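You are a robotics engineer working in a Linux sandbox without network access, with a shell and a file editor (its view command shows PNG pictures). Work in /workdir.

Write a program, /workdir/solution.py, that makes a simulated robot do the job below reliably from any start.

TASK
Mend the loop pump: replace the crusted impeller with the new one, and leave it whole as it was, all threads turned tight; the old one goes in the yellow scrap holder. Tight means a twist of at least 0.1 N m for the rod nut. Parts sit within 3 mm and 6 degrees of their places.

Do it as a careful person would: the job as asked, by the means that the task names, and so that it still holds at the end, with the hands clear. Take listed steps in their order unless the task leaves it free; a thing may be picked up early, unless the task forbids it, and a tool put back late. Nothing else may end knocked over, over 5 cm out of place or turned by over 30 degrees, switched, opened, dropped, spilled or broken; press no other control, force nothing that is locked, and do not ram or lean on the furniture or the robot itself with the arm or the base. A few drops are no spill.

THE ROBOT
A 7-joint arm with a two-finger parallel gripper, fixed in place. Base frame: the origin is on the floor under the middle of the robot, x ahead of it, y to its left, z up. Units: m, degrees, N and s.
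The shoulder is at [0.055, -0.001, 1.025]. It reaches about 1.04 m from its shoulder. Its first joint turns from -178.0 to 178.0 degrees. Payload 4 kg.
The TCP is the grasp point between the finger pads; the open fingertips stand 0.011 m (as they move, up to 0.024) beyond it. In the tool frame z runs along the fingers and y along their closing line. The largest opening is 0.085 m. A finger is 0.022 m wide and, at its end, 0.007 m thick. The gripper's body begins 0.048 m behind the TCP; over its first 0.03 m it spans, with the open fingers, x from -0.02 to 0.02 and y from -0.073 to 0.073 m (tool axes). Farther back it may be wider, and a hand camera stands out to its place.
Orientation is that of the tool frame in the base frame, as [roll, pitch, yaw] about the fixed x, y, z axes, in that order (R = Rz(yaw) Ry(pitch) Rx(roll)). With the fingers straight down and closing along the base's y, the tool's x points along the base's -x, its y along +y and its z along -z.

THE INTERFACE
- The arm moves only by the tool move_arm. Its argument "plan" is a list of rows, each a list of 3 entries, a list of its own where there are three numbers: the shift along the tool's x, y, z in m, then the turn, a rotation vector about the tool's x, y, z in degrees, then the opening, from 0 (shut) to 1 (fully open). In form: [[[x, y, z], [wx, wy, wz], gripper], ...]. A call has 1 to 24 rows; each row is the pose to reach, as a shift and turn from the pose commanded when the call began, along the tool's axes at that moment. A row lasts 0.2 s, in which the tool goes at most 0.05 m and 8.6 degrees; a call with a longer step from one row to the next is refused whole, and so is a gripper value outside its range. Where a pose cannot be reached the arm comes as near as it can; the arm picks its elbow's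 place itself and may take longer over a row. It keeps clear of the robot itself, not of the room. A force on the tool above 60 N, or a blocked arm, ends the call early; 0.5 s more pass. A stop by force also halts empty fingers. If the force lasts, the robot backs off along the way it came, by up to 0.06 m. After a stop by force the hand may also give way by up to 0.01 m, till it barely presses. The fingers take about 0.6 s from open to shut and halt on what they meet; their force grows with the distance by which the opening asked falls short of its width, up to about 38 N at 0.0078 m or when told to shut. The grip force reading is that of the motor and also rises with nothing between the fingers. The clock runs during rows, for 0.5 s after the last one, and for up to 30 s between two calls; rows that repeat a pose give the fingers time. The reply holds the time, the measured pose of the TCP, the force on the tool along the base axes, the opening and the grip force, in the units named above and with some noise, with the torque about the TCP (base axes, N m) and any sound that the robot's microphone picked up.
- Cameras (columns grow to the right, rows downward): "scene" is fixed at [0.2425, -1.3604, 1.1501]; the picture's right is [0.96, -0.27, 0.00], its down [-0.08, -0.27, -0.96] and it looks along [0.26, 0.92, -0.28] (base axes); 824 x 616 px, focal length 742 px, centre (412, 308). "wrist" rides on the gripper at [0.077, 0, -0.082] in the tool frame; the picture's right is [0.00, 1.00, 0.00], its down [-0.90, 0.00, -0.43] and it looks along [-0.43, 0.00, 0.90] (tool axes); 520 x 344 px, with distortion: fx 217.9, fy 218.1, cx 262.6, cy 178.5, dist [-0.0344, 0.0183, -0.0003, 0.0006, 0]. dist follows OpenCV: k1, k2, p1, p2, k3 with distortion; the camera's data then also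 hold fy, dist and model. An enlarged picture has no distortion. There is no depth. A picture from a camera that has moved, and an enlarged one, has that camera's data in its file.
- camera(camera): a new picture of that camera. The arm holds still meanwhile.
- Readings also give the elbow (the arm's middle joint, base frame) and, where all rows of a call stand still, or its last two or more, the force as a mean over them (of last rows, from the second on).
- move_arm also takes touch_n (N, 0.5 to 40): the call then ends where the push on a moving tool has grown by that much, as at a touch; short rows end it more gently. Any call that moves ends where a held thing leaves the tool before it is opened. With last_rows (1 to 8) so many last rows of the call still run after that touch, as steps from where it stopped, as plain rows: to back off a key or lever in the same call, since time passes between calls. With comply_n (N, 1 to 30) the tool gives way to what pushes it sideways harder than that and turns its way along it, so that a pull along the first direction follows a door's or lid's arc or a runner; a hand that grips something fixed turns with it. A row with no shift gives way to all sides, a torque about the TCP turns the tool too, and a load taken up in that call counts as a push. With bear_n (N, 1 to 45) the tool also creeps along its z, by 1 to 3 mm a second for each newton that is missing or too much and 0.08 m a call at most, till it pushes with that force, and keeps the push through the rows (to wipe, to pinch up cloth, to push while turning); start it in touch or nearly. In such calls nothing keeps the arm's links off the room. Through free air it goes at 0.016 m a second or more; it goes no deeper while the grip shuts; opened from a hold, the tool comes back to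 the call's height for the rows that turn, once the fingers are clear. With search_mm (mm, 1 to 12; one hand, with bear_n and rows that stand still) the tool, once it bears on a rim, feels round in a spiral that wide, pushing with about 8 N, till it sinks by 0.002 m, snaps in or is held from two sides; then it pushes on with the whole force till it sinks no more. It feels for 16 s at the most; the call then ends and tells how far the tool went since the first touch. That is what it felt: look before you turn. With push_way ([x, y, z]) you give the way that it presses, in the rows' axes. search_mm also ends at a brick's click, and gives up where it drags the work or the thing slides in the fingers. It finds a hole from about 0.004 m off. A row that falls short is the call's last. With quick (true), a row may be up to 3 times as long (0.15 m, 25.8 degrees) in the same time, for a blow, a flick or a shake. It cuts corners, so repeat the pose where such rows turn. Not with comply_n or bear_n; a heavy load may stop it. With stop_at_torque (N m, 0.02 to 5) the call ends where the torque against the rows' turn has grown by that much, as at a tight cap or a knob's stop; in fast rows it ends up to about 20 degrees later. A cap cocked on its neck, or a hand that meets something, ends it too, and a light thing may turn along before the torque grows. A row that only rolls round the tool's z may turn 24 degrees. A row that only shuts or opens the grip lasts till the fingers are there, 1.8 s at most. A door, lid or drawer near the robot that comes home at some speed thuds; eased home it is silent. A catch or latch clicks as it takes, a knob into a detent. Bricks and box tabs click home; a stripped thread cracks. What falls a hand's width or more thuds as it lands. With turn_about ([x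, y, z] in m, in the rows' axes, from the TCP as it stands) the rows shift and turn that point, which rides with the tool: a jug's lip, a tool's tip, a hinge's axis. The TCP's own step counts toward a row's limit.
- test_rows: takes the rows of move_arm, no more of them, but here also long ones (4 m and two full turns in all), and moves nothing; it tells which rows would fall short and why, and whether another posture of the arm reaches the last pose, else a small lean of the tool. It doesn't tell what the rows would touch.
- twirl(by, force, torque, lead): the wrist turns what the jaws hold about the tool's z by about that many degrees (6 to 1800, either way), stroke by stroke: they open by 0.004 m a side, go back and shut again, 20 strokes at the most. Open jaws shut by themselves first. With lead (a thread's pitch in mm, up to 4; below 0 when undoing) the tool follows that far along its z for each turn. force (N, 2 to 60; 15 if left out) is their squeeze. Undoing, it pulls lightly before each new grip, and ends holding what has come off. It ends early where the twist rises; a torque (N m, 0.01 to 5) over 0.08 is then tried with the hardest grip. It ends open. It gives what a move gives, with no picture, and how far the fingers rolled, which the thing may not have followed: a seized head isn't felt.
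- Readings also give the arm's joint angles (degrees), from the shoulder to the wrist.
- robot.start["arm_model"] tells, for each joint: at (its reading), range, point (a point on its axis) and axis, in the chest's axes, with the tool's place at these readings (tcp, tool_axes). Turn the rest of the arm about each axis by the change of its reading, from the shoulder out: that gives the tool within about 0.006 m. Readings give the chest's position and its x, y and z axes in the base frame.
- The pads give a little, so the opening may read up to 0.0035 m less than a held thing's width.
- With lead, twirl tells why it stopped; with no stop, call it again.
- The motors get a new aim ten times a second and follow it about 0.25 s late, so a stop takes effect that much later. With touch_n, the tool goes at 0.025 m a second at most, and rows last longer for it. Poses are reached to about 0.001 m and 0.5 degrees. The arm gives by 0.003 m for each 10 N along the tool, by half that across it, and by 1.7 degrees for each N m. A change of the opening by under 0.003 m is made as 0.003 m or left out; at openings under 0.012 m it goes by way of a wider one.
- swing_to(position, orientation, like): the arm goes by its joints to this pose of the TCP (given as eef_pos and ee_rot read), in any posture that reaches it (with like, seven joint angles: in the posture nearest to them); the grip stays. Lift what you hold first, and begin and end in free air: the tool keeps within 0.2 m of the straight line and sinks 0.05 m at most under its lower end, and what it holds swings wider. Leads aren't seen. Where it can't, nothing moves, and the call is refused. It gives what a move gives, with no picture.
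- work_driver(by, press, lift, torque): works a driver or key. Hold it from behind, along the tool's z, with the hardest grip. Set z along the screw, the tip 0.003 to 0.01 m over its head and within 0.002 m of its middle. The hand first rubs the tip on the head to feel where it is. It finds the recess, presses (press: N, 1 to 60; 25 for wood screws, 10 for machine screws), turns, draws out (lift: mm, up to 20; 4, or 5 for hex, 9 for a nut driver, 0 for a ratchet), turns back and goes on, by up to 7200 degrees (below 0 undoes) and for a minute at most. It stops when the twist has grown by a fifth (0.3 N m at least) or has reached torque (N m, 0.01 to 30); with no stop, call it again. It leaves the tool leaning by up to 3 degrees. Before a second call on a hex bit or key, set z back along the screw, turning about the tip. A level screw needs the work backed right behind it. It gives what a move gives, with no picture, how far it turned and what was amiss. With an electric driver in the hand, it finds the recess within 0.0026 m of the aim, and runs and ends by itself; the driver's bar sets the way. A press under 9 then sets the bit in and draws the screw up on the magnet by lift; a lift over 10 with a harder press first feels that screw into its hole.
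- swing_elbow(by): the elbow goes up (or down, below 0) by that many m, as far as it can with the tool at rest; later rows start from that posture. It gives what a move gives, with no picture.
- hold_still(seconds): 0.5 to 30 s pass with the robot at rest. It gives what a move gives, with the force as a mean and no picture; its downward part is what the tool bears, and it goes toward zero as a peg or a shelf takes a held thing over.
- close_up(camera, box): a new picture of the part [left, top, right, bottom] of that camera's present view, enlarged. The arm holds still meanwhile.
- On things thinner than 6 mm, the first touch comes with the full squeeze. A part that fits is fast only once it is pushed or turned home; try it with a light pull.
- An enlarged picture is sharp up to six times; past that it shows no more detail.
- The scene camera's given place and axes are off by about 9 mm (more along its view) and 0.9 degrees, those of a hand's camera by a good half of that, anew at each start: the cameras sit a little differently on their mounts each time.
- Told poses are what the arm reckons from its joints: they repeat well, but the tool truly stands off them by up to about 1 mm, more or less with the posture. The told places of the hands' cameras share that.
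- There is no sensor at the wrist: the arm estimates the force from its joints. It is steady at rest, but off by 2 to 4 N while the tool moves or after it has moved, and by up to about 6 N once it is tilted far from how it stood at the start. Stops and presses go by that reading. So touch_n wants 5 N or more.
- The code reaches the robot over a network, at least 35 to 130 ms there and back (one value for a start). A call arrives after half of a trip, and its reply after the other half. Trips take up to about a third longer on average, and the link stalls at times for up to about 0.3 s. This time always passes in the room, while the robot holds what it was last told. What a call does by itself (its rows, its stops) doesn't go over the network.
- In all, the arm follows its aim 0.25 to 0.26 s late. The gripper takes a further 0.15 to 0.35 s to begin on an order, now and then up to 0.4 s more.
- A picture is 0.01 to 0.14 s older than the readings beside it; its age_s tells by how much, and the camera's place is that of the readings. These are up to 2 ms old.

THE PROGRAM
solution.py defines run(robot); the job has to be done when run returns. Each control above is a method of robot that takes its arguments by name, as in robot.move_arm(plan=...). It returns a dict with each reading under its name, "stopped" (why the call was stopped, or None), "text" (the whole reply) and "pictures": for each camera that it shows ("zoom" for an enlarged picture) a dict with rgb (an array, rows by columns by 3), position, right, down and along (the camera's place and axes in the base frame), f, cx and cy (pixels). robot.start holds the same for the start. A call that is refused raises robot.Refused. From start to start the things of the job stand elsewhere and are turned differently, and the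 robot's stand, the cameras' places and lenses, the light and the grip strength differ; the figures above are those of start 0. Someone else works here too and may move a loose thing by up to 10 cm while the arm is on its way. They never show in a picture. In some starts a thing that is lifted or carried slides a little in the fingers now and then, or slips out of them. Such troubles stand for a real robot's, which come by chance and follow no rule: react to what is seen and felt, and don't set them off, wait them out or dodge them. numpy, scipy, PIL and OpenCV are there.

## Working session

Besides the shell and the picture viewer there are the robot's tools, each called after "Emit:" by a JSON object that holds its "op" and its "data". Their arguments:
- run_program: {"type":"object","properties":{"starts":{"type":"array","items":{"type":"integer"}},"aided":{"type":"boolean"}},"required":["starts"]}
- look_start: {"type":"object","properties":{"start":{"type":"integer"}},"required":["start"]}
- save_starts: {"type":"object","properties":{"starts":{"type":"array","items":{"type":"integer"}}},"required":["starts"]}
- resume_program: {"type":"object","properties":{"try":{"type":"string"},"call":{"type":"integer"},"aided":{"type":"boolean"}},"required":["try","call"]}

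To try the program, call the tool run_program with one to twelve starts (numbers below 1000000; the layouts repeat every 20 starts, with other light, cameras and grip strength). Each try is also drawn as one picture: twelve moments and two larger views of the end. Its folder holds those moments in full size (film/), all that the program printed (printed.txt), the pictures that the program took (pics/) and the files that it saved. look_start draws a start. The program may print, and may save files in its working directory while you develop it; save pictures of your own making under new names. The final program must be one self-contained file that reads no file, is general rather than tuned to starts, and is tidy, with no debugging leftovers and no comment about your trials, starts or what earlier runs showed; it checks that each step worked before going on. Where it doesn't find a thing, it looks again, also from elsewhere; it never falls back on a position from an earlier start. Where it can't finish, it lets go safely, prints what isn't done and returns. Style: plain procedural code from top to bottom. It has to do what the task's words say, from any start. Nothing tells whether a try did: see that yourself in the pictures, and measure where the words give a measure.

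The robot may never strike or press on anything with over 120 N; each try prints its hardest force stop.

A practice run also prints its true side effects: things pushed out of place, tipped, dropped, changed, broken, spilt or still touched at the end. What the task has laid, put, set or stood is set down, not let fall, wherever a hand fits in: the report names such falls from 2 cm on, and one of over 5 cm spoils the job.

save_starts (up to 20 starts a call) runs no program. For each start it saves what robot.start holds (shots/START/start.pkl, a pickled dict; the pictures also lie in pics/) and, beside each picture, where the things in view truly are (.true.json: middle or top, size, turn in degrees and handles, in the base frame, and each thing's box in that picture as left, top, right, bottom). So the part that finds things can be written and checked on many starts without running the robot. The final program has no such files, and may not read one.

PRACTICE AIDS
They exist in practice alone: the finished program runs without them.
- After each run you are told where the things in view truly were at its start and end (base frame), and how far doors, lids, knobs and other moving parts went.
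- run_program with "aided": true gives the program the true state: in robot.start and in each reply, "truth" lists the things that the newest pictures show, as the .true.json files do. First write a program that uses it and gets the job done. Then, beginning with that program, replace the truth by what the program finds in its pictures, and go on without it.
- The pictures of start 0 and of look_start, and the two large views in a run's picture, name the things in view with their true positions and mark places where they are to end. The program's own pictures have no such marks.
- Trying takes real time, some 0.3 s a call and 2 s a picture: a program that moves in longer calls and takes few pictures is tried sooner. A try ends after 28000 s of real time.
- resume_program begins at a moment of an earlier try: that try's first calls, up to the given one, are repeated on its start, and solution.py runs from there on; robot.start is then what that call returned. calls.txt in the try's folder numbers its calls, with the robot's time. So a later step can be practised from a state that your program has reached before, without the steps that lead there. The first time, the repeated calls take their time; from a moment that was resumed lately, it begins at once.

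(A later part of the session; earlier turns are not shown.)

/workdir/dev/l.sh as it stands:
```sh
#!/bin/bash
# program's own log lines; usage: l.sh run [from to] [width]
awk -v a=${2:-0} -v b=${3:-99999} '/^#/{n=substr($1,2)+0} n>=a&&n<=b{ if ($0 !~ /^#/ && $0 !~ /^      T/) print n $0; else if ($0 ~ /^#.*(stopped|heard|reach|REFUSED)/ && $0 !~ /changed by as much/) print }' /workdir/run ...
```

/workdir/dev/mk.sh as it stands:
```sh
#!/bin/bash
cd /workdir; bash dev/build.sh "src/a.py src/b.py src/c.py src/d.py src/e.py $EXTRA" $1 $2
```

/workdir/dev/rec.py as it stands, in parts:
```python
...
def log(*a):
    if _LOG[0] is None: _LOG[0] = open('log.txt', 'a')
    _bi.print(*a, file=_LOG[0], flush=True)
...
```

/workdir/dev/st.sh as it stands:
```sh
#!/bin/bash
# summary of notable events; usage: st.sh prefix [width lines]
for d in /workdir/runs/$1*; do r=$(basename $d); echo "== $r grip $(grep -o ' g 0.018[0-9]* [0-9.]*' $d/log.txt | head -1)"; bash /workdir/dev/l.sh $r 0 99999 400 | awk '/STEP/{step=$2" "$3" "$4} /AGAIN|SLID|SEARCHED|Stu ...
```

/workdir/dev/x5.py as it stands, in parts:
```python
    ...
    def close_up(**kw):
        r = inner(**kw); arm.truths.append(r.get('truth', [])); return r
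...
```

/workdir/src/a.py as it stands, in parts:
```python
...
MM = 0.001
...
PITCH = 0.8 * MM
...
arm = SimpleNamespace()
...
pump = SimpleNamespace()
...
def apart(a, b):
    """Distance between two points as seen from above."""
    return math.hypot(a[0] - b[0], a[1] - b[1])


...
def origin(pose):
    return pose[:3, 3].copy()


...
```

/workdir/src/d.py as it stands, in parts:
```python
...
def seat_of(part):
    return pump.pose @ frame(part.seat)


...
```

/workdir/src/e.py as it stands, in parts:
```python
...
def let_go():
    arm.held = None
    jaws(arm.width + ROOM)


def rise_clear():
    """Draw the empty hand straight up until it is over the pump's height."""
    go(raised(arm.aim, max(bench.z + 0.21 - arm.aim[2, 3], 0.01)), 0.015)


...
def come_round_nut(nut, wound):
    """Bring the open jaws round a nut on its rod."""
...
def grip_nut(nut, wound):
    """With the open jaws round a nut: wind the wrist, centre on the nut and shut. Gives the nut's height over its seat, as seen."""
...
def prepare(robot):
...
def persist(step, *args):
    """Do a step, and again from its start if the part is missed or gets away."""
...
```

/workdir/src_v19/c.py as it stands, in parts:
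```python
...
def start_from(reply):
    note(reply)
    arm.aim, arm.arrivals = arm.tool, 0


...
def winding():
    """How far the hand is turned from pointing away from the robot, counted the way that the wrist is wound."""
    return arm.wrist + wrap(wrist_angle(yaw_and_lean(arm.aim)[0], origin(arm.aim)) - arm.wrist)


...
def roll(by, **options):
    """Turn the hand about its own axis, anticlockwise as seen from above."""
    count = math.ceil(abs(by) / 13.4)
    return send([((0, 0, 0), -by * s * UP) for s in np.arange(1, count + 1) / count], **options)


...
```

Emit:
{"op": "run_program", "data": {"starts": [0,3,7,22,23,30,31,32,33,34,35,36], "aided": true}}

```text
start 0: the program ran to its end; ended at 1267 s after 666 calls; force stops 0; side effects: none; picture: runs/020_start0/film.png
truly, at the start (base frame, m): loop pump middle [0.421, -0.5, 0.823], turned -136.0 degrees; new impeller middle [0.432, -0.81, 0.754], turned -100.0 degrees; pump cover middle [0.423, -0.502, 0.811], turned -136.0 degrees; reservoir tube middle [0.423, -0.502, 0.856], turned -136.0 degrees; reservoir top middle [0.43, -0.509, 0.897], turned -136.0 degrees; rod nut middle [0.451, -0.531, 0.907], turned -136.0 degrees; rod nut middle [0.434, -0.464, 0.907], turned -136.0 degrees; rod nut middle [0.384, -0.512, 0.907], turned -136.0 degrees; yellow scrap holder top [0.585, -0.28, 0.744], turned -90.0 degrees
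truly, at the end (base frame, m): loop pump middle [0.421, -0.5, 0.823], turned -137.0 degrees; pump cover middle [0.423, -0.502, 0.811], turned -144.0 degrees; reservoir tube middle [0.423, -0.501, 0.856], turned -138.0 degrees; reservoir top middle [0.43, -0.509, 0.897], turned -137.0 degrees; rod nut middle [0.45, -0.531, 0.907], turned 171.0 degrees; rod nut middle [0.434, -0.464, 0.907], turned -141.0 degrees; rod nut middle [0.384, -0.511, 0.907], turned 162.0 degrees; crusted impeller middle [0.584, -0.284, 0.754], turned -88.0 degrees; yellow scrap holder top [0.585, -0.28, 0.744], turned -90.0 degrees; drip towel middle [0.37, -0.227, 0.76], its own corners [[0.311, -0.199, 0.741], [0.344, -0.313, 0.741], [0.413, -0.321, 0.741], [0.466, -0.112, 0.742]], 29% lying open; leaflet middle [0.808, -0.546, 0.873], turned -81.0 degrees; blue spares tray middle [0.447, -0.83, 0.746], turned -100.0 degrees
The new impeller is in, the pump is whole and tight, and the old impeller is in the scrap holder.

start 3: the program ran to its end; ended at 1180 s after 633 calls; force stops 0; side effects: none; picture: runs/020_start3/film.png
truly, at the start (base frame, m): loop pump middle [0.377, -0.432, 0.823], turned -174.0 degrees; new impeller middle [0.519, -0.679, 0.754], turned -71.0 degrees; pump cover middle [0.378, -0.434, 0.811], turned -174.0 degrees; reservoir tube middle [0.378, -0.434, 0.856], turned -174.0 degrees; reservoir top middle [0.379, -0.444, 0.897], turned -174.0 degrees; rod nut middle [0.382, -0.474, 0.907], turned -174.0 degrees; rod nut middle [0.41, -0.411, 0.907], turned -174.0 degrees; rod nut middle [0.341, -0.418, 0.907], turned -174.0 degrees; yellow scrap holder top [0.635, -0.13, 0.744], turned -90.0 degrees
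truly, at the end (base frame, m): loop pump middle [0.377, -0.431, 0.823], turned -174.0 degrees; pump cover middle [0.378, -0.434, 0.811], turned -173.0 degrees; reservoir tube middle [0.378, -0.434, 0.856], turned -174.0 degrees; reservoir top middle [0.379, -0.444, 0.897], turned -174.0 degrees; rod nut middle [0.382, -0.474, 0.907], turned -146.0 degrees; rod nut middle [0.41, -0.41, 0.907], turned 175.0 degrees; rod nut middle [0.341, -0.418, 0.907], turned -149.0 degrees; crusted impeller middle [0.634, -0.131, 0.754], turned 163.0 degrees; yellow scrap holder top [0.635, -0.13, 0.744], turned -90.0 degrees; leaflet middle [0.742, -0.377, 0.873], turned -103.0 degrees; blue spares tray middle [0.542, -0.69, 0.746], turned -71.0 degrees
The new impeller is in, the pump is whole and tight, and the old impeller is in the scrap holder.

start 7: the program ran to its end; ended at 1254 s after 676 calls; force stops 0; side effects: none; picture: runs/020_start7/film.png
truly, at the start (base frame, m): loop pump middle [0.413, -0.276, 0.823], turned -138.0 degrees; new impeller middle [0.465, -0.6, 0.754], turned -78.0 degrees; pump cover middle [0.415, -0.278, 0.811], turned -138.0 degrees; reservoir tube middle [0.415, -0.278, 0.856], turned -138.0 degrees; reservoir top middle [0.421, -0.286, 0.897], turned -138.0 degrees; rod nut middle [0.441, -0.308, 0.907], turned -138.0 degrees; rod nut middle [0.427, -0.24, 0.907], turned -138.0 degrees; rod nut middle [0.375, -0.287, 0.907], turned -138.0 degrees; yellow scrap holder top [0.585, -0.08, 0.744], turned -90.0 degrees; drip towel middle [0.37, -0.027, 0.76], its own corners [[0.311, 0.001, 0.741], [0.344, -0.113, 0.741], [0.413, -0.121, 0.741], [0.466, 0.088, 0.742]], 29% lying open
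truly, at the end (base frame, m): loop pump middle [0.412, -0.276, 0.823], turned -138.0 degrees; pump cover middle [0.414, -0.279, 0.811], turned -139.0 degrees; reservoir tube middle [0.414, -0.279, 0.856], turned -138.0 degrees; reservoir top middle [0.421, -0.286, 0.897], turned -138.0 degrees; rod nut middle [0.441, -0.308, 0.907], turned -130.0 degrees; rod nut middle [0.426, -0.24, 0.907], turned -123.0 degrees; rod nut middle [0.375, -0.287, 0.907], turned -137.0 degrees; crusted impeller middle [0.582, -0.084, 0.754], turned -91.0 degrees; yellow scrap holder top [0.585, -0.08, 0.744], turned -90.0 degrees; drip towel middle [0.37, -0.027, 0.76], its own corners [[0.311, 0.001, 0.741], [0.344, -0.113, 0.741], [0.413, -0.121, 0.741], [0.466, 0.088, 0.742]], 29% lying open; leaflet middle [0.804, -0.29, 0.873], turned -98.0 degrees
The new impeller is in, the pump is whole and tight, and the old impeller is in the scrap holder.

start 22: the program ran to its end; ended at 1202 s after 642 calls; force stops 0; side effects: none; picture: runs/020_start22/film.png
truly, at the start (base frame, m): loop pump middle [0.343, -0.434, 0.823], turned -38.0 degrees; new impeller middle [0.449, -0.746, 0.754], turned -74.0 degrees; pump cover middle [0.344, -0.432, 0.811], turned -38.0 degrees; reservoir tube middle [0.344, -0.432, 0.856], turned -38.0 degrees; reservoir top middle [0.35, -0.424, 0.897], turned -38.0 degrees; rod nut middle [0.369, -0.4, 0.907], turned -38.0 degrees; rod nut middle [0.305, -0.427, 0.907], turned -38.0 degrees; rod nut middle [0.36, -0.469, 0.907], turned -38.0 degrees; yellow scrap holder top [0.585, -0.23, 0.744], turned -90.0 degrees; drip towel middle [0.37, -0.177, 0.76], its own corners [[0.311, -0.149, 0.741], [0.344, -0.263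, 0.741], [0.413, -0.271, 0.741], [0.466, -0.062, 0.742]], 29% lying open
truly, at the end (base frame, m): loop pump middle [0.343, -0.433, 0.823], turned -37.0 degrees; pump cover middle [0.345, -0.431, 0.811], turned -38.0 degrees; reservoir tube middle [0.345, -0.431, 0.856], turned -38.0 degrees; reservoir top middle [0.351, -0.424, 0.897], turned -37.0 degrees; rod nut middle [0.369, -0.399, 0.907], turned -2.0 degrees; rod nut middle [0.305, -0.426, 0.907], turned -58.0 degrees; rod nut middle [0.36, -0.468, 0.907], turned -14.0 degrees; crusted impeller middle [0.582, -0.233, 0.754], turned -89.0 degrees; yellow scrap holder top [0.585, -0.23, 0.744], turned -90.0 degrees; drip towel middle [0.37, -0.177, 0.76], its own corners [[0.311, -0.149, 0.741], [0.344, -0.263, 0.741], [0.413, -0.271, 0.741], [0.466, -0.062, 0.742]], 29% lying open; leaflet middle [0.692, -0.532, 0.873], turned -99.0 degrees
The new impeller is in, the pump is whole and tight, and the old impeller is in the scrap holder.

start 23: the program ran to its end; ended at 1379 s after 730 calls; force stops 0; side effects: none; picture: runs/020_start23/film.png
truly, at the start (base frame, m): loop pump middle [0.377, -0.431, 0.823], turned -174.0 degrees; new impeller middle [0.52, -0.678, 0.754], turned -71.0 degrees; pump cover middle [0.378, -0.434, 0.811], turned -174.0 degrees; reservoir tube middle [0.378, -0.434, 0.856], turned -174.0 degrees; reservoir top middle [0.379, -0.444, 0.897], turned -174.0 degrees; rod nut middle [0.382, -0.474, 0.907], turned -174.0 degrees; rod nut middle [0.41, -0.41, 0.907], turned -174.0 degrees; rod nut middle [0.341, -0.418, 0.907], turned -174.0 degrees; yellow scrap holder top [0.635, -0.13, 0.744], turned -90.0 degrees; drip towel middle [0.42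, -0.077, 0.76], its own corners [[0.361, -0.049, 0.741], [0.394, -0.163, 0.741], [0.463, -0.171, 0.741], [0.516, 0.038, 0.742]], 29% lying open; leaflet middle [0.742, -0.377, 0.873], turned -103.0 degrees
truly, at the end (base frame, m): loop pump middle [0.377, -0.434, 0.823], turned -176.0 degrees; pump cover middle [0.378, -0.438, 0.811], turned -176.0 degrees; reservoir tube middle [0.378, -0.437, 0.856], turned -176.0 degrees; reservoir top middle [0.378, -0.447, 0.897], turned -176.0 degrees; rod nut middle [0.381, -0.476, 0.907], turned 78.0 degrees; rod nut middle [0.411, -0.414, 0.907], turned -137.0 degrees; rod nut middle [0.342, -0.419, 0.907], turned 117.0 degrees; crusted impeller middle [0.632, -0.133, 0.754], turned 116.0 degrees; yellow scrap holder top [0.635, -0.13, 0.744], turned -90.0 degrees; leaflet middle [0.742, -0.377, 0.873], turned -103.0 degrees; blue spares tray middle [0.543, -0.69, 0.746], turned -71.0 degrees
The new impeller is in, the pump is whole and tight, and the old impeller is in the scrap holder.

start 30: the program ran to its end; ended at 1291 s after 665 calls; force stops 0; side effects: none; picture: runs/020_start30/film.png
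truly, at the start (base frame, m): loop pump middle [0.406, -0.378, 0.823], turned -94.0 degrees; new impeller middle [0.476, -0.757, 0.754], turned -64.0 degrees; pump cover middle [0.408, -0.378, 0.811], turned -94.0 degrees; reservoir tube middle [0.408, -0.378, 0.856], turned -94.0 degrees; reservoir top middle [0.418, -0.379, 0.897], turned -94.0 degrees; rod nut middle [0.448, -0.381, 0.907], turned -94.0 degrees; rod nut middle [0.391, -0.342, 0.907], turned -94.0 degrees; rod nut middle [0.386, -0.411, 0.907], turned -94.0 degrees; yellow scrap holder top [0.585, -0.18, 0.744], turned -90.0 degrees
truly, at the end (base frame, m): loop pump middle [0.406, -0.378, 0.823], turned -94.0 degrees; pump cover middle [0.41, -0.379, 0.811], turned -94.0 degrees; reservoir tube middle [0.41, -0.379, 0.856], turned -93.0 degrees; reservoir top middle [0.42, -0.379, 0.897], turned -94.0 degrees; rod nut middle [0.449, -0.381, 0.907], turned -131.0 degrees; rod nut middle [0.392, -0.342, 0.907], turned -88.0 degrees; rod nut middle [0.387, -0.411, 0.907], turned -99.0 degrees; crusted impeller middle [0.584, -0.182, 0.754], turned -89.0 degrees; yellow scrap holder top [0.585, -0.18, 0.744], turned -90.0 degrees; drip towel middle [0.37, -0.127, 0.76], its own corners [[0.311, -0.099, 0.741], [0.344, -0.213, 0.741], [0.413, -0.221, 0.741], [0.466, -0.012, 0.742]], 29% lying open; leaflet middle [0.79, -0.458, 0.873], turned -109.0 degrees
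The new impeller is in, the pump is whole and tight, and the old impeller is in the scrap holder.

start 31: the program ran to its end; ended at 1292 s after 660 calls; force stops 0; side effects: none; picture: runs/020_start31/film.png
truly, at the start (base frame, m): loop pump middle [0.42, -0.293, 0.823], turned -21.0 degrees; new impeller middle [0.502, -0.606, 0.754], turned -75.0 degrees; pump cover middle [0.421, -0.29, 0.811], turned -21.0 degrees; reservoir tube middle [0.421, -0.29, 0.856], turned -21.0 degrees; reservoir top middle [0.425, -0.281, 0.897], turned -21.0 degrees; rod nut middle [0.435, -0.253, 0.907], turned -21.0 degrees; rod nut middle [0.382, -0.296, 0.907], turned -21.0 degrees; rod nut middle [0.447, -0.321, 0.907], turned -21.0 degrees; yellow scrap holder top [0.635, -0.08, 0.744], turned -90.0 degrees
truly, at the end (base frame, m): loop pump middle [0.421, -0.293, 0.823], turned -22.0 degrees; pump cover middle [0.421, -0.291, 0.811], turned -22.0 degrees; reservoir tube middle [0.421, -0.291, 0.856], turned -22.0 degrees; reservoir top middle [0.425, -0.282, 0.897], turned -22.0 degrees; rod nut middle [0.437, -0.254, 0.907], turned 12.0 degrees; rod nut middle [0.383, -0.297, 0.907], turned 7.0 degrees; rod nut middle [0.447, -0.322, 0.907], turned 2.0 degrees; crusted impeller middle [0.633, -0.082, 0.754], turned -89.0 degrees; drip towel middle [0.42, -0.027, 0.76], its own corners [[0.361, 0.001, 0.741], [0.394, -0.113, 0.741], [0.463, -0.121, 0.741], [0.516, 0.088, 0.742]], 29% lying open
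The new impeller is in, the pump is whole and tight, and the old impeller is in the scrap holder.

start 32: the program ran to its end; ended at 1409 s after 724 calls; force stops 0; side effects: none; picture: runs/020_start32/film.png
truly, at the start (base frame, m): loop pump middle [0.313, -0.456, 0.823], turned -112.0 degrees; new impeller middle [0.376, -0.742, 0.754], turned -89.0 degrees; pump cover middle [0.316, -0.457, 0.811], turned -112.0 degrees; reservoir tube middle [0.316, -0.457, 0.856], turned -112.0 degrees; reservoir top middle [0.325, -0.461, 0.897], turned -112.0 degrees; rod nut middle [0.353, -0.472, 0.907], turned -112.0 degrees; rod nut middle [0.31, -0.418, 0.907], turned -112.0 degrees; rod nut middle [0.285, -0.482, 0.907], turned -112.0 degrees; yellow scrap holder top [0.585, -0.23, 0.744], turned -90.0 degrees
truly, at the end (base frame, m): loop pump middle [0.312, -0.458, 0.823], turned -110.0 degrees; pump cover middle [0.315, -0.459, 0.811], turned -103.0 degrees; reservoir tube middle [0.315, -0.459, 0.856], turned -109.0 degrees; reservoir top middle [0.324, -0.462, 0.897], turned -110.0 degrees; rod nut middle [0.352, -0.472, 0.907], turned -150.0 degrees; rod nut middle [0.307, -0.419, 0.907], turned -106.0 degrees; rod nut middle [0.284, -0.484, 0.907], turned 67.0 degrees; crusted impeller middle [0.585, -0.232, 0.754], turned -88.0 degrees; yellow scrap holder top [0.585, -0.23, 0.744], turned -90.0 degrees; drip towel middle [0.37, -0.177, 0.76], its own corners [[0.311, -0.149, 0.741], [0.344, -0.263, 0.741], [0.413, -0.271, 0.741], [0.466, -0.062, 0.742]], 29% lying open; blue spares tray middle [0.395, -0.76, 0.746], turned -89.0 degrees; leaflet middle [0.701, -0.516, 0.873], turned -106.0 degrees
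The new impeller is in, the pump is whole and tight, and the old impeller is in the scrap holder.

start 33: the program ran to its end; ended at 1337 s after 687 calls; force stops 0; side effects: none; picture: runs/020_start33/film.png
truly, at the start (base frame, m): loop pump middle [0.432, -0.376, 0.823], turned -167.0 degrees; new impeller middle [0.456, -0.674, 0.754], turned -126.0 degrees; pump cover middle [0.433, -0.379, 0.811], turned -167.0 degrees; reservoir tube middle [0.433, -0.379, 0.856], turned -167.0 degrees; reservoir top middle [0.435, -0.388, 0.897], turned -167.0 degrees; rod nut middle [0.442, -0.418, 0.907], turned -167.0 degrees; rod nut middle [0.462, -0.351, 0.907], turned -167.0 degrees; rod nut middle [0.395, -0.367, 0.907], turned -167.0 degrees; yellow scrap holder top [0.585, -0.13, 0.744], turned -90.0 degrees; drip towel middle [0.37, -0.077, 0.76], its own corners [[0.311, -0.049, 0.741], [0.344, -0.163, 0.741], [0.413, -0.171, 0.741], [0.466, 0.038, 0.742]], 29% lying open
truly, at the end (base frame, m): loop pump middle [0.433, -0.375, 0.823], turned -167.0 degrees; pump cover middle [0.434, -0.379, 0.811], turned -167.0 degrees; reservoir tube middle [0.434, -0.379, 0.856], turned -167.0 degrees; reservoir top middle [0.436, -0.388, 0.897], turned -167.0 degrees; rod nut middle [0.443, -0.417, 0.907], turned -134.0 degrees; rod nut middle [0.463, -0.351, 0.907], turned -172.0 degrees; rod nut middle [0.395, -0.366, 0.907], turned -140.0 degrees; crusted impeller middle [0.582, -0.135, 0.754], turned -90.0 degrees; yellow scrap holder top [0.585, -0.13, 0.744], turned -90.0 degrees; leaflet middle [0.712, -0.335, 0.873], turned -103.0 degrees; drip towel middle [0.37, -0.077, 0.76], its own corners [[0.311, -0.049, 0.741],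 [0.344, -0.163, 0.741], [0.413, -0.171, 0.741], [0.466, 0.038, 0.742]], 29% lying open; blue spares tray middle [0.46, -0.699, 0.746], turned -126.0 degrees
The new impeller is in, the pump is whole and tight, and the old impeller is in the scrap holder.

start 34: the program ran to its end; ended at 1295 s after 678 calls; force stops 0; side effects: none; picture: runs/020_start34/film.png
truly, at the start (base frame, m): loop pump middle [0.527, -0.481, 0.823], turned -110.0 degrees; new impeller middle [0.415, -0.697, 0.754], turned -71.0 degrees; pump cover middle [0.53, -0.482, 0.811], turned -110.0 degrees; reservoir tube middle [0.53, -0.482, 0.856], turned -110.0 degrees; reservoir top middle [0.539, -0.485, 0.897], turned -110.0 degrees; rod nut middle [0.568, -0.495, 0.907], turned -110.0 degrees; rod nut middle [0.523, -0.442, 0.907], turned -110.0 degrees; rod nut middle [0.499, -0.508, 0.907], turned -110.0 degrees; yellow scrap holder top [0.585, -0.18, 0.744], turned -90.0 degrees; drip towel middle [0.37, -0.127, 0.76], its own corners [[0.311, -0.099, 0.741], [0.344, -0.213, 0.741], [0.413, -0.221, 0.741], [0.466, -0.012, 0.742]], 29% lying open
truly, at the end (base frame, m): loop pump middle [0.527, -0.48, 0.823], turned -110.0 degrees; pump cover middle [0.529, -0.482, 0.811], turned -116.0 degrees; reservoir tube middle [0.529, -0.482, 0.856], turned -109.0 degrees; reservoir top middle [0.539, -0.485, 0.897], turned -110.0 degrees; rod nut middle [0.567, -0.495, 0.907], turned -88.0 degrees; rod nut middle [0.522, -0.442, 0.907], turned -89.0 degrees; rod nut middle [0.499, -0.507, 0.907], turned -98.0 degrees; crusted impeller middle [0.583, -0.183, 0.754], turned 167.0 degrees; yellow scrap holder top [0.585, -0.18, 0.744], turned -90.0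 degrees; leaflet middle [0.805, -0.345, 0.873], turned -105.0 degrees; blue spares tray middle [0.438, -0.708, 0.746], turned -71.0 degrees
The new impeller is in, the pump is whole and tight, and the old impeller is in the scrap holder.

start 35: the program ran to its end; ended at 1211 s after 656 calls; force stops 0; side effects: none; picture: runs/020_start35/film.png
truly, at the start (base frame, m): loop pump middle [0.433, -0.312, 0.823], turned -102.0 degrees; new impeller middle [0.411, -0.667, 0.754], turned -108.0 degrees; pump cover middle [0.436, -0.312, 0.811], turned -102.0 degrees; reservoir tube middle [0.436, -0.312, 0.856], turned -102.0 degrees; reservoir top middle [0.446, -0.314, 0.897], turned -102.0 degrees; rod nut middle [0.475, -0.321, 0.907], turned -102.0 degrees; rod nut middle [0.424, -0.274, 0.907], turned -102.0 degrees; rod nut middle [0.409, -0.342, 0.907], turned -102.0 degrees; yellow scrap holder top [0.585, -0.13, 0.744], turned -90.0 degrees
truly, at the end (base frame, m): loop pump middle [0.434, -0.312, 0.823], turned -102.0 degrees; pump cover middle [0.436, -0.312, 0.811], turned -102.0 degrees; reservoir tube middle [0.437, -0.312, 0.856], turned -104.0 degrees; reservoir top middle [0.447, -0.315, 0.897], turned -102.0 degrees; rod nut middle [0.475, -0.321, 0.907], turned -80.0 degrees; rod nut middle [0.424, -0.274, 0.907], turned -85.0 degrees; rod nut middle [0.409, -0.342, 0.907], turned -93.0 degrees; crusted impeller middle [0.581, -0.132, 0.754], turned -179.0 degrees; yellow scrap holder top [0.585, -0.13, 0.744], turned -90.0 degrees; leaflet middle [0.663, -0.425, 0.873], turned -85.0 degrees; drip towel middle [0.37, -0.077, 0.76], its own corners [[0.311, -0.049, 0.741], [0.344, -0.163, 0.741], [0.413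, -0.171, 0.741], [0.466, 0.038, 0.742]], 29% lying open
The new impeller is in, the pump is whole and tight, and the old impeller is in the scrap holder.

start 36: the program ran to its end; ended at 1268 s after 678 calls; force stops 0; side effects: none; picture: runs/020_start36/film.png
truly, at the start (base frame, m): loop pump middle [0.485, -0.451, 0.823], turned -37.0 degrees; new impeller middle [0.605, -0.702, 0.754], turned -115.0 degrees; pump cover middle [0.487, -0.449, 0.811], turned -37.0 degrees; reservoir tube middle [0.487, -0.449, 0.856], turned -37.0 degrees; reservoir top middle [0.493, -0.441, 0.897], turned -37.0 degrees; rod nut middle [0.511, -0.417, 0.907], turned -37.0 degrees; rod nut middle [0.447, -0.444, 0.907], turned -37.0 degrees; rod nut middle [0.502, -0.486, 0.907], turned -37.0 degrees; yellow scrap holder top [0.735, -0.18, 0.744], turned -90.0 degrees; drip towel middle [0.52, -0.127, 0.76], its own corners [[0.461, -0.099, 0.741], [0.494, -0.213, 0.741], [0.563, -0.22, 0.741], [0.616, -0.012, 0.742]], 29% lying open
truly, at the end (base frame, m): loop pump middle [0.485, -0.45, 0.823], turned -38.0 degrees; pump cover middle [0.487, -0.449, 0.811], turned -38.0 degrees; reservoir tube middle [0.487, -0.449, 0.856], turned -38.0 degrees; reservoir top middle [0.493, -0.441, 0.897], turned -38.0 degrees; rod nut middle [0.512, -0.417, 0.907], turned -40.0 degrees; rod nut middle [0.447, -0.442, 0.907], turned -43.0 degrees; rod nut middle [0.502, -0.485, 0.907], turned -96.0 degrees; crusted impeller middle [0.733, -0.183, 0.754], turned -89.0 degrees; yellow scrap holder top [0.735, -0.18, 0.744], turned -90.0 degrees; blue spares tray middle [0.614, -0.726, 0.746], turned -115.0 degrees; drip towel middle [0.52, -0.127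, 0.76], its own corners [[0.461, -0.099, 0.741], [0.494, -0.213, 0.741], [0.563, -0.22, 0.741], [0.616, -0.012, 0.742]], 29% lying open
The new impeller is in, the pump is whole and tight, and the old impeller is in the scrap holder.
```

```bash
cd /workdir; bash dev/st.sh 020 130 8; grep -h "  scrap" runs/020_*/log.txt | awk '{print $NF}' | xargs; for r in 23 32 31; do echo == $r; awk '/STEP tighten/{f=1} f' runs/020_start$r/log.txt | grep -E "T rod nut|twirl|STEP|  nut" | sed -e 's/.*twirl t[0-9.]* .*Mz/ Mz/; s/{.*}//' | cut -c1-170 | head -26; done
```

```text
== 020_start0 grip  g 0.0183 37.9
  install ['reservoir top'] | 411 SEARCHED 0.52 [0.9 -0.8 0.1] [-0.2 0.02]
== 020_start22 grip  g 0.0189 21.5
== 020_start23 grip  g 0.0187 28.6
  install ['new impeller'] | 371 AGAIN False
  install ['new impeller'] | 395 seek [0.479 -0.591 0.751] ([479.53, -594.12, 740.73]), -80.1, 0.0) 0.83
  install ['reservoir top'] | 484 SEARCHED -0.2 [-0.5 -0.3 0.2] [-0.93 -0.79]
== 020_start3 grip  g 0.0184 37.8
  do_up ['rod nut'] | 411 SEARCHED 3.3 [1.7 -2.4 5.7] [0.5 -0.2]
== 020_start30 grip  g 0.0189 23.0
  install ['new impeller'] | 346 SEARCHED -0.89 [-1.6 2.6 6.3] [-0.07 -0.44]
== 020_start31 grip  g 0.0184 23.1
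  do_up ['rod nut'] | 477 SEARCHED 4.0 [-1.9 0.7 8.2] [1.36 2.19]
  do_up ['rod nut'] | 541 SLID
== 020_start32 grip  g 0.0187 44.7
  remove ['rod nut'] | 252 AGAIN True
  remove ['rod nut'] | 273 seek [0.374 -0.085 0.748] ([365.02, -105.44, 753.23]), -161.5, 57.0) 0.2
  remove ['rod nut'] | 281 seek [0.374 -0.742 0.748] ([362.77, -716.95, 749.23]), -171.2, 57.0) 0.22
  remove ['rod nut'] | 288 seek [0.475 -0.408 0.748] ([496.69, -398.47, 749.23]), 90.6, 57.0) 0.24
  remove ['rod nut'] | 296 seek [0.4 -0.354 0.748] ([391.44, -344.85, 745.23]), -171.8, 57.0) 0.33
  remove ['rod nut'] | 303 seek [0.566 -0.081 0.748] ([553.7 , -61.63, 745.23]), -153.0, 57.0) 0.1
  remove ['rod nut'] | 311 seek [0.526 -0.118 0.748] ([515.71, -121.3 , 749.83]), -103.1, 90.0) 0.11
  remove ['rod nut'] | 311 ON PUMP?
== 020_start33 grip  g 0.0185 21.7
  install ['pump cover'] | 346 met something 13.9381
  install ['pump cover'] | 346 AGAIN False
  install ['pump cover'] | 371 seek [0.55 -0.298 0.756] ([558.26, -297.5 , 739.96]), -97.0, 0.0) 0.84
== 020_start34 grip  g 0.0188 35.0
  install ['pump cover'] | 373 seek [0.342 -0.612 0.756] ([337.2, -602. , 739.5]), -20.1, 0.0) 0.86
== 020_start35 grip  g 0.0184 38.5
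  install ['reservoir tube'] | 381 seek [0.466 -0.531 0.775] ([462.59, -529.37, 740. ]), 8.2, 0.0) 0.86
== 020_start36 grip  g 0.0183 21.6
  install ['new impeller'] | 351 seek [0.47 -0.32 0.75] ([458.83, -315.5 , 739.95]), -60.1, 0.0) 0.17
  install ['new impeller'] | 358 seek [0.36 -0.425 0.75 ] ([363.41, -423.63, 739.95]), -60.1, 0.0) 0.77
== 020_start7 grip  g 0.0189 33.0
  remove ['crusted impeller'] | 304 met something 25.6645
  remove ['crusted impeller'] | 304 AGAIN False
  install ['new impeller'] | 353 seek [0.286 -0.391 0.749] ([268.36, -405.35, 739.14]), -0.1, 0.0) 0.17
  install ['new impeller'] | 360 seek [0.529 -0.51 0.749] ([530.54, -512.39, 739.14]), -0.1, 0.0) 0.84
  install ['new impeller'] | 378 SEARCHED -0.08 [-2.7 -1.9 7. ] [-0.47 0.89]
0.81 0.82 0.79 0.79 0.78 0.77 0.81 0.76 0.81 0.79 0.82 0.8
== 23
STEP tighten ['rod nut']
      T rod nut [0.381, -0.477, 0.907] yaw 79.0 tilt 0 [0.899, 0.915]
      T rod nut [0.411, -0.414, 0.907] yaw -84.0 tilt 0 [0.899, 0.915]
      T rod nut [0.342, -0.419, 0.907] yaw 117.0 tilt 0 [0.899, 0.915]
  nut [ 341.51 -419.11  899.73] 0.77 rise 0.0 seen -0.18 moved [0.2  0.26]
 Mz 0.04 g 0.0296 0.0 j7 57.8  ['fingers rolled: 2.0', 'strokes: 2', 'stopped: the twist at the wrist rose to the torque asked for']
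  twirl the twist at the wrist rose to the torque asked for 2.0
STEP tighten ['rod nut']
      T rod nut [0.38, -0.477, 0.907] yaw 79.0 tilt 0 [0.899, 0.915]
  nut [ 410.46 -414.09  899.73] 0.82 rise 0.0 seen -0.18 moved [0.15 0.04]
 Mz -0.03 g 0.0296 0.0 j7 67.8  ['fingers rolled: 38.0', 'strokes: 2', 'stopped: the twist at the wrist rose to the torque asked for']
  twirl the twist at the wrist rose to the torque asked for 38.0
      T rod nut [0.381, -0.476, 0.907] yaw 79.0 tilt 0 [0.899, 0.915]
      T rod nut [0.411, -0.414, 0.907] yaw -133.0 tilt 0 [0.899, 0.915]
  nut [ 410.7  -414.04  899.73] 0.83 rise 0.0 seen -0.08 moved [0.24 0.05]
 Mz 0.15 g 0.0289 0.1 j7 67.3  ['fingers rolled: 1.0', 'strokes: 2', 'stopped: the twist at the wrist rose to the torque asked for']
  twirl the twist at the wrist rose to the torque asked for 1.0
STEP tighten ['rod nut']
      T rod nut [0.411, -0.414, 0.907] yaw -137.0 tilt 0 [0.899, 0.915]
  nut [ 380.25 -476.4   899.73] 0.8 rise 0.0 seen -0.21 moved [-0.14 -0.04]
 Mz -0.11 g 0.0289 0.0 j7 64.9  ['fingers rolled: 1.0', 'strokes: 2', 'stopped: the twist at the wrist rose to the torque asked for']
  twirl the twist at the wrist rose to the torque asked for 1.0
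STEP finish []
      T rod nut [0.381, -0.476, 0.907] yaw 78.0 tilt 0 [0.899, 0.915]
== 32
STEP tighten ['rod nut']
      T rod nut [0.352, -0.472, 0.907] yaw -148.0 tilt 0 [0.899, 0.915]
  nut [ 283.79 -484.38  898.83] 0.8 rise 0.0 seen -0.19 moved [-0.37 -0.02]
 Mz -0.04 g 0.0283 0.1 j7 64.2  ['fingers rolled: 2.0', 'strokes: 2', 'stopped: the twist at the wrist rose to the torque asked for']
  twirl the twist at the wrist rose to the torque asked for 2.0
STEP tighten ['rod nut']
      T rod nut [0.284, -0.484, 0.907] yaw 67.0 tilt 0 [0.899, 0.915]
  nut [ 307.66 -419.07  898.83] 0.8 rise 0.0 seen -0.44 moved [0.21 0.06]
 Mz 0.06 g 0.0283 0.0 j7 63.7  ['fingers rolled: 2.0', 'strokes: 2', 'stopped: the twist at the wrist rose to the torque asked for']
  twirl the twist at the wrist rose to the torque asked for 2.0
STEP tighten ['rod nut']
      T rod nut [0.307, -0.419, 0.907] yaw -106.0 tilt 0 [0.899, 0.915]
  nut [ 352.39 -472.1   898.83] 0.78 rise 0.0 seen -0.38 moved [-0.21  0.05]
 Mz 0.04 g 0.0283 0.0 j7 64.4  ['fingers rolled: 2.0', 'strokes: 2', 'stopped: the twist at the wrist rose to the torque asked for']
  twirl the twist at the wrist rose to the torque asked for 2.0
STEP finish []
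      T rod nut [0.352, -0.472, 0.907] yaw -150.0 tilt 0 [0.899, 0.915]
== 31
STEP tighten ['rod nut']
      T rod nut [0.437, -0.254, 0.907] yaw 18.0 tilt 0 [0.899, 0.915]
  nut [ 446.07 -322.67  899.07] 0.81 rise 0.0 seen -0.79 moved [0.33 0.13]
 Mz -0.14 g 0.0288 0.0 j7 61.9  ['fingers rolled: 2.0', 'strokes: 2', 'stopped: the twist at the wrist rose to the torque asked for']
  twirl the twist at the wrist rose to the torque asked for 2.0
STEP tighten ['rod nut']
  nut [ 381.32 -297.4   899.07] 0.79 rise 0.0 seen -0.34 moved [ 0.08 -0.23]
 Mz -0.14 g 0.03 0.1 j7 -164.1  ['fingers rolled: 270.0', 'strokes: 2']
  twirl None 270.0
      T rod nut [0.382, -0.297, 0.907] yaw 7.0 tilt 0 [0.899, 0.915]
  nut [ 381.44 -297.35  899.07] 0.77 rise 0.0 seen -0.73 moved [0.13 0.05]
 Mz -0.05 g 0.0288 0.0 j7 69.7  ['fingers rolled: 1.0', 'strokes: 2', 'stopped: the twist at the wrist rose to the torque asked for']
  twirl the twist at the wrist rose to the torque asked for 1.0
STEP tighten ['rod nut']
      T rod nut [0.436, -0.254, 0.907] yaw 18.0 tilt 0 [0.899, 0.915]
  nut [ 435.65 -254.2   899.07] 0.77 rise 0.0 seen -0.49 moved [ 0.37 -0.06]
 Mz -0.02 g 0.0292 0.0 j7 65.0  ['fingers rolled: 41.0', 'strokes: 2', 'stopped: the twist at the wrist rose to the torque asked for']
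  twirl the twist at the wrist rose to the torque asked for 41.0
      T rod nut [0.437, -0.254, 0.907] yaw 17.0 tilt 0 [0.899, 0.915]
      T rod nut [0.383, -0.297, 0.907] yaw 7.0 tilt 0 [0.899, 0.915]
  nut [ 436.05 -253.95  899.07] 0.81 rise 0.0 seen -0.63 moved [0.39 0.25]
 Mz -0.2 g 0.03 0.0 j7 -127.4  ['fingers rolled: 246.0', 'strokes: 3', 'stopped: the twist at the wrist rose to the torque asked for']
  twirl the twist at the wrist rose to the torque asked for 246.0
      T rod nut [0.437, -0.254, 0.907] yaw 15.0 tilt 0 [0.899, 0.915]
  nut [ 435.98 -254.08  899.07] 0.78 rise 0.0 seen -0.51 moved [-0.06 -0.13]
 Mz -0.16 g 0.0288 0.0 j7 -166.8  ['fingers rolled: 270.0', 'strokes: 2']
```

```bash
cd /workdir; cat > dev/x7.py <<'E'
def run(robot):
    prepare(robot)
    persist(get_bearings)
    nut = pump.nuts[1]
    come_round_nut(nut, 0)
    def true_yaw():
        r = arm.robot.close_up(camera='wrist', box=[200, 150, 320, 230])
        ts = [t for t in r['truth'] if t['name'] == 'rod nut']
        t = min(ts, key=lambda t: apart(t['centre'], origin(seat_of(nut))))
        top = [t for t in r['truth'] if t['name'] == 'reservoir top']
        return t['yaw'], top and top[0]['yaw']
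    def mz():
        return np.mean([arm.robot.hold_still(seconds=0.5)['moment'][2] for _ in range(2)])
    log('Q start', true_yaw())
    for by in [10, 15, 15, 20, 30, 60] + [-40, -30] + [-15] * 8 + [-30] * 6:
        grip_nut(nut, 0)
        a = mz()
        roll(by, free=False)
        b = mz()
        let_go()
        c = mz()
        log('Q', by, 'before', round(a, 2), 'held', round(b, 2), 'released', round(c, 2), 'torque', round(b - c, 3), true_yaw())
        if abs(winding()) > 5: roll(-winding())
E
EXTRA=dev/x7.py bash dev/mk.sh
```

```text
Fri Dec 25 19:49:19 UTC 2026
```

Emit:
{"op": "run_program", "data": {"starts": [32,31], "aided": true}}

```text
start 32: the program ran to its end; ended at 375 s after 346 calls; force stops 0; side effects: none; picture: runs/021_start32/film.png
truly, at the start (base frame, m): loop pump middle [0.313, -0.456, 0.823], turned -112.0 degrees; new impeller middle [0.376, -0.742, 0.754], turned -89.0 degrees; pump cover middle [0.316, -0.457, 0.811], turned -112.0 degrees; reservoir tube middle [0.316, -0.457, 0.856], turned -112.0 degrees; reservoir top middle [0.325, -0.461, 0.897], turned -112.0 degrees; rod nut middle [0.353, -0.472, 0.907], turned -112.0 degrees; rod nut middle [0.31, -0.418, 0.907], turned -112.0 degrees; rod nut middle [0.285, -0.482, 0.907], turned -112.0 degrees; yellow scrap holder top [0.585, -0.23, 0.744], turned -90.0 degrees
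truly, at the end (base frame, m): loop pump middle [0.313, -0.455, 0.823], turned -112.0 degrees; new impeller middle [0.376, -0.742, 0.754], turned -89.0 degrees; pump cover middle [0.316, -0.456, 0.811], turned -112.0 degrees; reservoir tube middle [0.316, -0.456, 0.856], turned -112.0 degrees; reservoir top middle [0.325, -0.459, 0.897], turned -112.0 degrees; rod nut middle [0.353, -0.471, 0.907], turned -112.0 degrees; rod nut middle [0.31, -0.416, 0.907], turned -169.0 degrees; rod nut middle [0.284, -0.48, 0.907], turned -112.0 degrees; yellow scrap holder top [0.585, -0.23, 0.744], turned -90.0 degrees; drip towel middle [0.37, -0.177, 0.76], its own corners [[0.311, -0.149, 0.741], [0.344, -0.263, 0.741], [0.413, -0.271, 0.741], [0.466, -0.062, 0.742]], 29% lying open; blue spares tray middle [0.394, -0.76, 0.746], turned -89.0 degrees; leaflet middle [0.701, -0.516, 0.873], turned -106.0 degrees

start 31: the program ran to its end; ended at 351 s after 346 calls; force stops 0; side effects: none; picture: runs/021_start31/film.png
truly, at the start (base frame, m): loop pump middle [0.42, -0.293, 0.823], turned -21.0 degrees; new impeller middle [0.502, -0.606, 0.754], turned -75.0 degrees; pump cover middle [0.421, -0.29, 0.811], turned -21.0 degrees; reservoir tube middle [0.421, -0.29, 0.856], turned -21.0 degrees; reservoir top middle [0.425, -0.281, 0.897], turned -21.0 degrees; rod nut middle [0.435, -0.253, 0.907], turned -21.0 degrees; rod nut middle [0.382, -0.296, 0.907], turned -21.0 degrees; rod nut middle [0.447, -0.321, 0.907], turned -21.0 degrees; yellow scrap holder top [0.635, -0.08, 0.744], turned -90.0 degrees
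truly, at the end (base frame, m): loop pump middle [0.419, -0.293, 0.823], turned -20.0 degrees; new impeller middle [0.502, -0.606, 0.754], turned -75.0 degrees; pump cover middle [0.42, -0.29, 0.811], turned -20.0 degrees; reservoir tube middle [0.42, -0.29, 0.856], turned -20.0 degrees; reservoir top middle [0.424, -0.281, 0.897], turned -20.0 degrees; rod nut middle [0.434, -0.253, 0.907], turned -20.0 degrees; rod nut middle [0.381, -0.297, 0.907], turned -51.0 degrees; rod nut middle [0.446, -0.321, 0.907], turned -20.0 degrees; drip towel middle [0.42, -0.027, 0.76], its own corners [[0.361, 0.001, 0.741], [0.394, -0.113, 0.741], [0.463, -0.121, 0.741], [0.516, 0.088, 0.742]], 29% lying open; blue spares tray middle [0.524, -0.618, 0.746], turned -75.0 degrees
```

```bash
cd /workdir; paste <(grep "^Q" runs/021_start32/log.txt | sed 's/before //; s/held //; s/released //; s/torque //') <(grep "^Q" runs/021_start31/log.txt | sed 's/before //; s/held //; s/released //; s/torque //')
```

```text
Q start (-112.0, -112.0)	Q start (-21.0, -21.0)
Q 10 0.06 0.09 -0.0 0.095 (-103.0, -112.0)	Q 10 0.0 0.06 0.06 0.01 (-11.0, -21.0)
Q 15 0.02 0.02 0.0 0.015 (-88.0, -112.0)	Q 15 0.04 0.04 0.01 0.025 (-4.0, -21.0)
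Q 15 -0.07 -0.1 -0.08 -0.02 (-69.0, -112.0)	Q 15 -0.04 -0.02 -0.03 0.015 (11.0, -21.0)
Q 20 -0.18 0.0 0.01 -0.01 (-51.0, -112.0)	Q 20 -0.02 -0.09 -0.08 -0.01 (31.0, -21.0)
Q 30 -0.08 -0.17 -0.2 0.025 (-21.0, -112.0)	Q 30 0.14 0.0 -0.0 0.01 (57.0, -21.0)
Q 60 -0.04 -0.1 0.02 -0.125 (39.0, -112.0)	Q 60 -0.08 -0.12 -0.12 -0.005 (118.0, -21.0)
Q -40 0.0 -0.08 -0.08 0.005 (-1.0, -112.0)	Q -40 0.02 -0.06 -0.05 -0.015 (76.0, -21.0)
Q -30 -0.03 -0.09 -0.0 -0.085 (-24.0, -112.0)	Q -30 -0.06 -0.04 -0.04 0.005 (45.0, -21.0)
Q -15 0.06 -0.12 -0.1 -0.015 (-41.0, -112.0)	Q -15 -0.04 -0.08 -0.06 -0.015 (30.0, -21.0)
Q -15 -0.02 -0.02 0.0 -0.02 (-52.0, -112.0)	Q -15 -0.02 0.04 -0.0 0.045 (13.0, -21.0)
Q -15 -0.08 0.06 0.05 0.015 (-66.0, -112.0)	Q -15 -0.04 -0.1 -0.08 -0.02 (2.0, -21.0)
Q -15 0.0 0.05 0.06 -0.015 (-81.0, -112.0)	Q -15 -0.09 -0.02 -0.02 -0.005 (-13.0, -21.0)
Q -15 -0.11 0.0 0.02 -0.015 (-97.0, -112.0)	Q -15 -0.03 0.06 0.04 0.02 (-28.0, -21.0)
Q -15 -0.06 -0.11 -0.06 -0.05 (-111.0, -112.0)	Q -15 -0.08 0.0 0.01 -0.01 (-36.0, -21.0)
Q -15 -0.04 -0.01 -0.03 0.02 (-126.0, -112.0)	Q -15 -0.14 -0.1 -0.1 0.0 (-36.0, -21.0)
Q -15 -0.08 0.04 -0.03 0.065 (-141.0, -112.0)	Q -15 -0.06 -0.1 -0.09 -0.005 (-37.0, -20.0)
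Q -30 -0.05 0.1 -0.01 0.105 (-155.0, -112.0)	Q -30 -0.12 -0.02 -0.02 0.01 (-50.0, -20.0)
Q -30 -0.01 0.0 -0.06 0.06 (-156.0, -112.0)	Q -30 -0.02 -0.03 -0.06 0.03 (-50.0, -20.0)
Q -30 0.02 -0.04 0.02 -0.06 (-157.0, -112.0)	Q -30 -0.03 -0.16 -0.16 0.01 (-50.0, -20.0)
Q -30 0.14 -0.18 -0.06 -0.115 (-160.0, -112.0)	Q -30 0.0 -0.11 -0.12 0.02 (-50.0, -20.0)
Q -30 -0.04 -0.15 0.02 -0.17 (-163.0, -112.0)	Q -30 0.09 -0.08 -0.07 -0.005 (-51.0, -20.0)
Q -30 0.08 -0.09 0.02 -0.11 (-169.0, -112.0)	Q -30 0.11 0.05 -0.04 0.085 (-51.0, -20.0)
```

```bash
cd /workdir; cat > dev/x7.py <<'E'
def run(robot):
    prepare(robot)
    persist(get_bearings)
    for nut in pump.nuts[:2]:
        come_round_nut(nut, -160)
        def true_yaw():
            r = arm.robot.close_up(camera='wrist', box=[200, 150, 320, 230])
            ts = [t for t in r['truth'] if t['name'] == 'rod nut']
            return min(ts, key=lambda t: apart(t['centre'], origin(seat_of(nut))))['yaw']
        log('Q start', true_yaw())
        grip_nut(nut, -160); roll(320, free=False); let_go()
        log('Q loosened', true_yaw())
        for by, torque in [(30, 0.15)] * 9 + [(90, t) for t in (0.05, 0.05, 0.1, 0.1, 0.15, 0.15, 0.2, 0.2, 0.3, 0.4)]:
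            grip_nut(nut, 70)
            arm.held = None
            reply = arm.robot.twirl(by=by, torque=torque, lead=PITCH / MM, force=30)
            start_from(reply)
            let_go()
            log('Q', by, torque, reply.get('fingers rolled'), str(reply['stopped'])[-14:].replace(' ', '_'), true_yaw())
        rise_clear()
E
EXTRA=dev/x7.py bash dev/mk.sh
```

```text
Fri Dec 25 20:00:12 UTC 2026
```

Emit:
{"op": "run_program", "data": {"starts": [32,22], "aided": true}}

```text
start 32: the program ran to its end; ended at 643 s after 362 calls; force stops 0; side effects: none; picture: runs/022_start32/film.png
truly, at the start (base frame, m): loop pump middle [0.313, -0.456, 0.823], turned -112.0 degrees; new impeller middle [0.376, -0.742, 0.754], turned -89.0 degrees; pump cover middle [0.316, -0.457, 0.811], turned -112.0 degrees; reservoir tube middle [0.316, -0.457, 0.856], turned -112.0 degrees; reservoir top middle [0.325, -0.461, 0.897], turned -112.0 degrees; rod nut middle [0.353, -0.472, 0.907], turned -112.0 degrees; rod nut middle [0.31, -0.418, 0.907], turned -112.0 degrees; rod nut middle [0.285, -0.482, 0.907], turned -112.0 degrees; yellow scrap holder top [0.585, -0.23, 0.744], turned -90.0 degrees
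truly, at the end (base frame, m): loop pump middle [0.315, -0.456, 0.823], turned -112.0 degrees; new impeller middle [0.376, -0.742, 0.754], turned -89.0 degrees; pump cover middle [0.318, -0.457, 0.811], turned -112.0 degrees; reservoir tube middle [0.318, -0.457, 0.856], turned -112.0 degrees; reservoir top middle [0.327, -0.46, 0.897], turned -112.0 degrees; rod nut middle [0.355, -0.471, 0.907], turned -171.0 degrees; rod nut middle [0.312, -0.417, 0.907], turned -161.0 degrees; rod nut middle [0.286, -0.481, 0.907], turned -112.0 degrees; drip towel middle [0.37, -0.177, 0.76], its own corners [[0.311, -0.149, 0.741], [0.344, -0.263, 0.741], [0.413, -0.271, 0.741], [0.466, -0.062, 0.742]], 29% lying open; blue spares tray middle [0.394, -0.76, 0.746], turned -89.0 degrees; leaflet middle [0.701, -0.516, 0.873], turned -106.0 degrees

start 22: the program ran to its end; ended at 619 s after 363 calls; force stops 0; side effects: none; picture: runs/022_start22/film.png
truly, at the start (base frame, m): loop pump middle [0.343, -0.434, 0.823], turned -38.0 degrees; new impeller middle [0.449, -0.746, 0.754], turned -74.0 degrees; pump cover middle [0.344, -0.432, 0.811], turned -38.0 degrees; reservoir tube middle [0.344, -0.432, 0.856], turned -38.0 degrees; reservoir top middle [0.35, -0.424, 0.897], turned -38.0 degrees; rod nut middle [0.369, -0.4, 0.907], turned -38.0 degrees; rod nut middle [0.305, -0.427, 0.907], turned -38.0 degrees; rod nut middle [0.36, -0.469, 0.907], turned -38.0 degrees; yellow scrap holder top [0.585, -0.23, 0.744], turned -90.0 degrees; drip towel middle [0.37, -0.177, 0.76], its own corners [[0.311, -0.149, 0.741], [0.344, -0.263, 0.741], [0.413, -0.271, 0.741], [0.466, -0.062, 0.742]], 29% lying open
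truly, at the end (base frame, m): loop pump middle [0.342, -0.433, 0.823], turned -37.0 degrees; new impeller middle [0.449, -0.746, 0.754], turned -74.0 degrees; pump cover middle [0.344, -0.431, 0.811], turned -37.0 degrees; reservoir tube middle [0.344, -0.431, 0.856], turned -37.0 degrees; reservoir top middle [0.349, -0.423, 0.897], turned -37.0 degrees; rod nut middle [0.368, -0.399, 0.907], turned -82.0 degrees; rod nut middle [0.304, -0.426, 0.907], turned -77.0 degrees; rod nut middle [0.359, -0.468, 0.907], turned -37.0 degrees; yellow scrap holder top [0.585, -0.23, 0.744], turned -90.0 degrees; drip towel middle [0.37, -0.177, 0.76], its own corners [[0.311, -0.149, 0.741], [0.344, -0.263, 0.741], [0.413, -0.271, 0.741], [0.466, -0.062, 0.742]], 29% lying open; leaflet middle [0.692, -0.532, 0.873], turned -99.0 degrees; blue spares tray middle [0.471, -0.758, 0.746], turned -74.0 degrees
```

```bash
cd /workdir; paste <(grep "^Q" runs/022_start32/log.txt) <(grep "^Q" runs/022_start22/log.txt) | sed 's/Q //g; s/rque_asked_for/ASK/g; s/oASK/ASK/g'
```

```text
start -112.0	start -38.0
loosened -147.0	loosened -82.0
30 0.15 30.0 None -177.0	30 0.15 30.0 None -113.0
30 0.15 30.0 None 153.0	30 0.15 30.0 None -142.0
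30 0.15 30.0 None 123.0	30 0.15 30.0 None -171.0
30 0.15 30.0 None 94.0	30 0.15 30.0 None 159.0
30 0.15 30.0 None 64.0	30 0.15 30.0 None 129.0
30 0.15 30.0 None 34.0	30 0.15 30.0 None 99.0
30 0.15 30.0 None 4.0	30 0.15 30.0 None 69.0
30 0.15 30.0 None -27.0	30 0.15 30.0 None 40.0
30 0.15 30.0 None -57.0	30 0.15 30.0 None 10.0
90 0.05 28.0 ASK -99.0	90 0.05 28.0 ASK -25.0
90 0.05 2.0 ASK -109.0	90 0.05 2.0 ASK -33.0
90 0.1 12.0 ASK -121.0	90 0.1 11.0 ASK -58.0
90 0.1 2.0 ASK -123.0	90 0.1 2.0 ASK -58.0
90 0.15 2.0 ASK -134.0	90 0.15 11.0 ASK -61.0
90 0.15 2.0 ASK -147.0	90 0.15 11.0 ASK -63.0
90 0.2 2.0 ASK -154.0	90 0.2 11.0 ASK -70.0
90 0.2 2.0 ASK -155.0	90 0.2 21.0 ASK -73.0
90 0.3 11.0 ASK -159.0	90 0.3 90.0 None -81.0
90 0.4 11.0 ASK -171.0	90 0.4 90.0 None -82.0
start -112.0	start -37.0
loosened -148.0	loosened -77.0
30 0.15 30.0 None -177.0	30 0.15 30.0 None -107.0
30 0.15 30.0 None 152.0	30 0.15 30.0 None -134.0
30 0.15 30.0 None 122.0	30 0.15 30.0 None -164.0
30 0.15 30.0 None 92.0	30 0.15 30.0 None 166.0
30 0.15 30.0 None 62.0	30 0.15 30.0 None 136.0
30 0.15 30.0 None 32.0	30 0.15 30.0 None 106.0
30 0.15 30.0 None 3.0	30 0.15 30.0 None 76.0
30 0.15 30.0 None -28.0	30 0.15 30.0 None 46.0
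30 0.15 30.0 None -58.0	30 0.15 30.0 None 16.0
90 0.05 12.0 ASK -83.0	90 0.05 22.0 ASK -17.0
90 0.05 2.0 ASK -90.0	90 0.05 2.0 ASK -18.0
90 0.1 2.0 ASK -110.0	90 0.1 2.0 ASK -33.0
90 0.1 2.0 ASK -111.0	90 0.1 17.0 ASK -37.0
90 0.15 11.0 ASK -116.0	90 0.15 32.0 ASK -51.0
90 0.15 17.0 ASK -121.0	90 0.15 1.0 ASK -63.0
90 0.2 22.0 ASK -128.0	90 0.2 2.0 ASK -66.0
90 0.2 2.0 ASK -144.0	90 0.2 2.0 ASK -70.0
90 0.3 2.0 ASK -154.0	90 0.3 90.0 None -76.0
90 0.4 11.0 ASK -161.0	90 0.4 90.0 None -77.0
```

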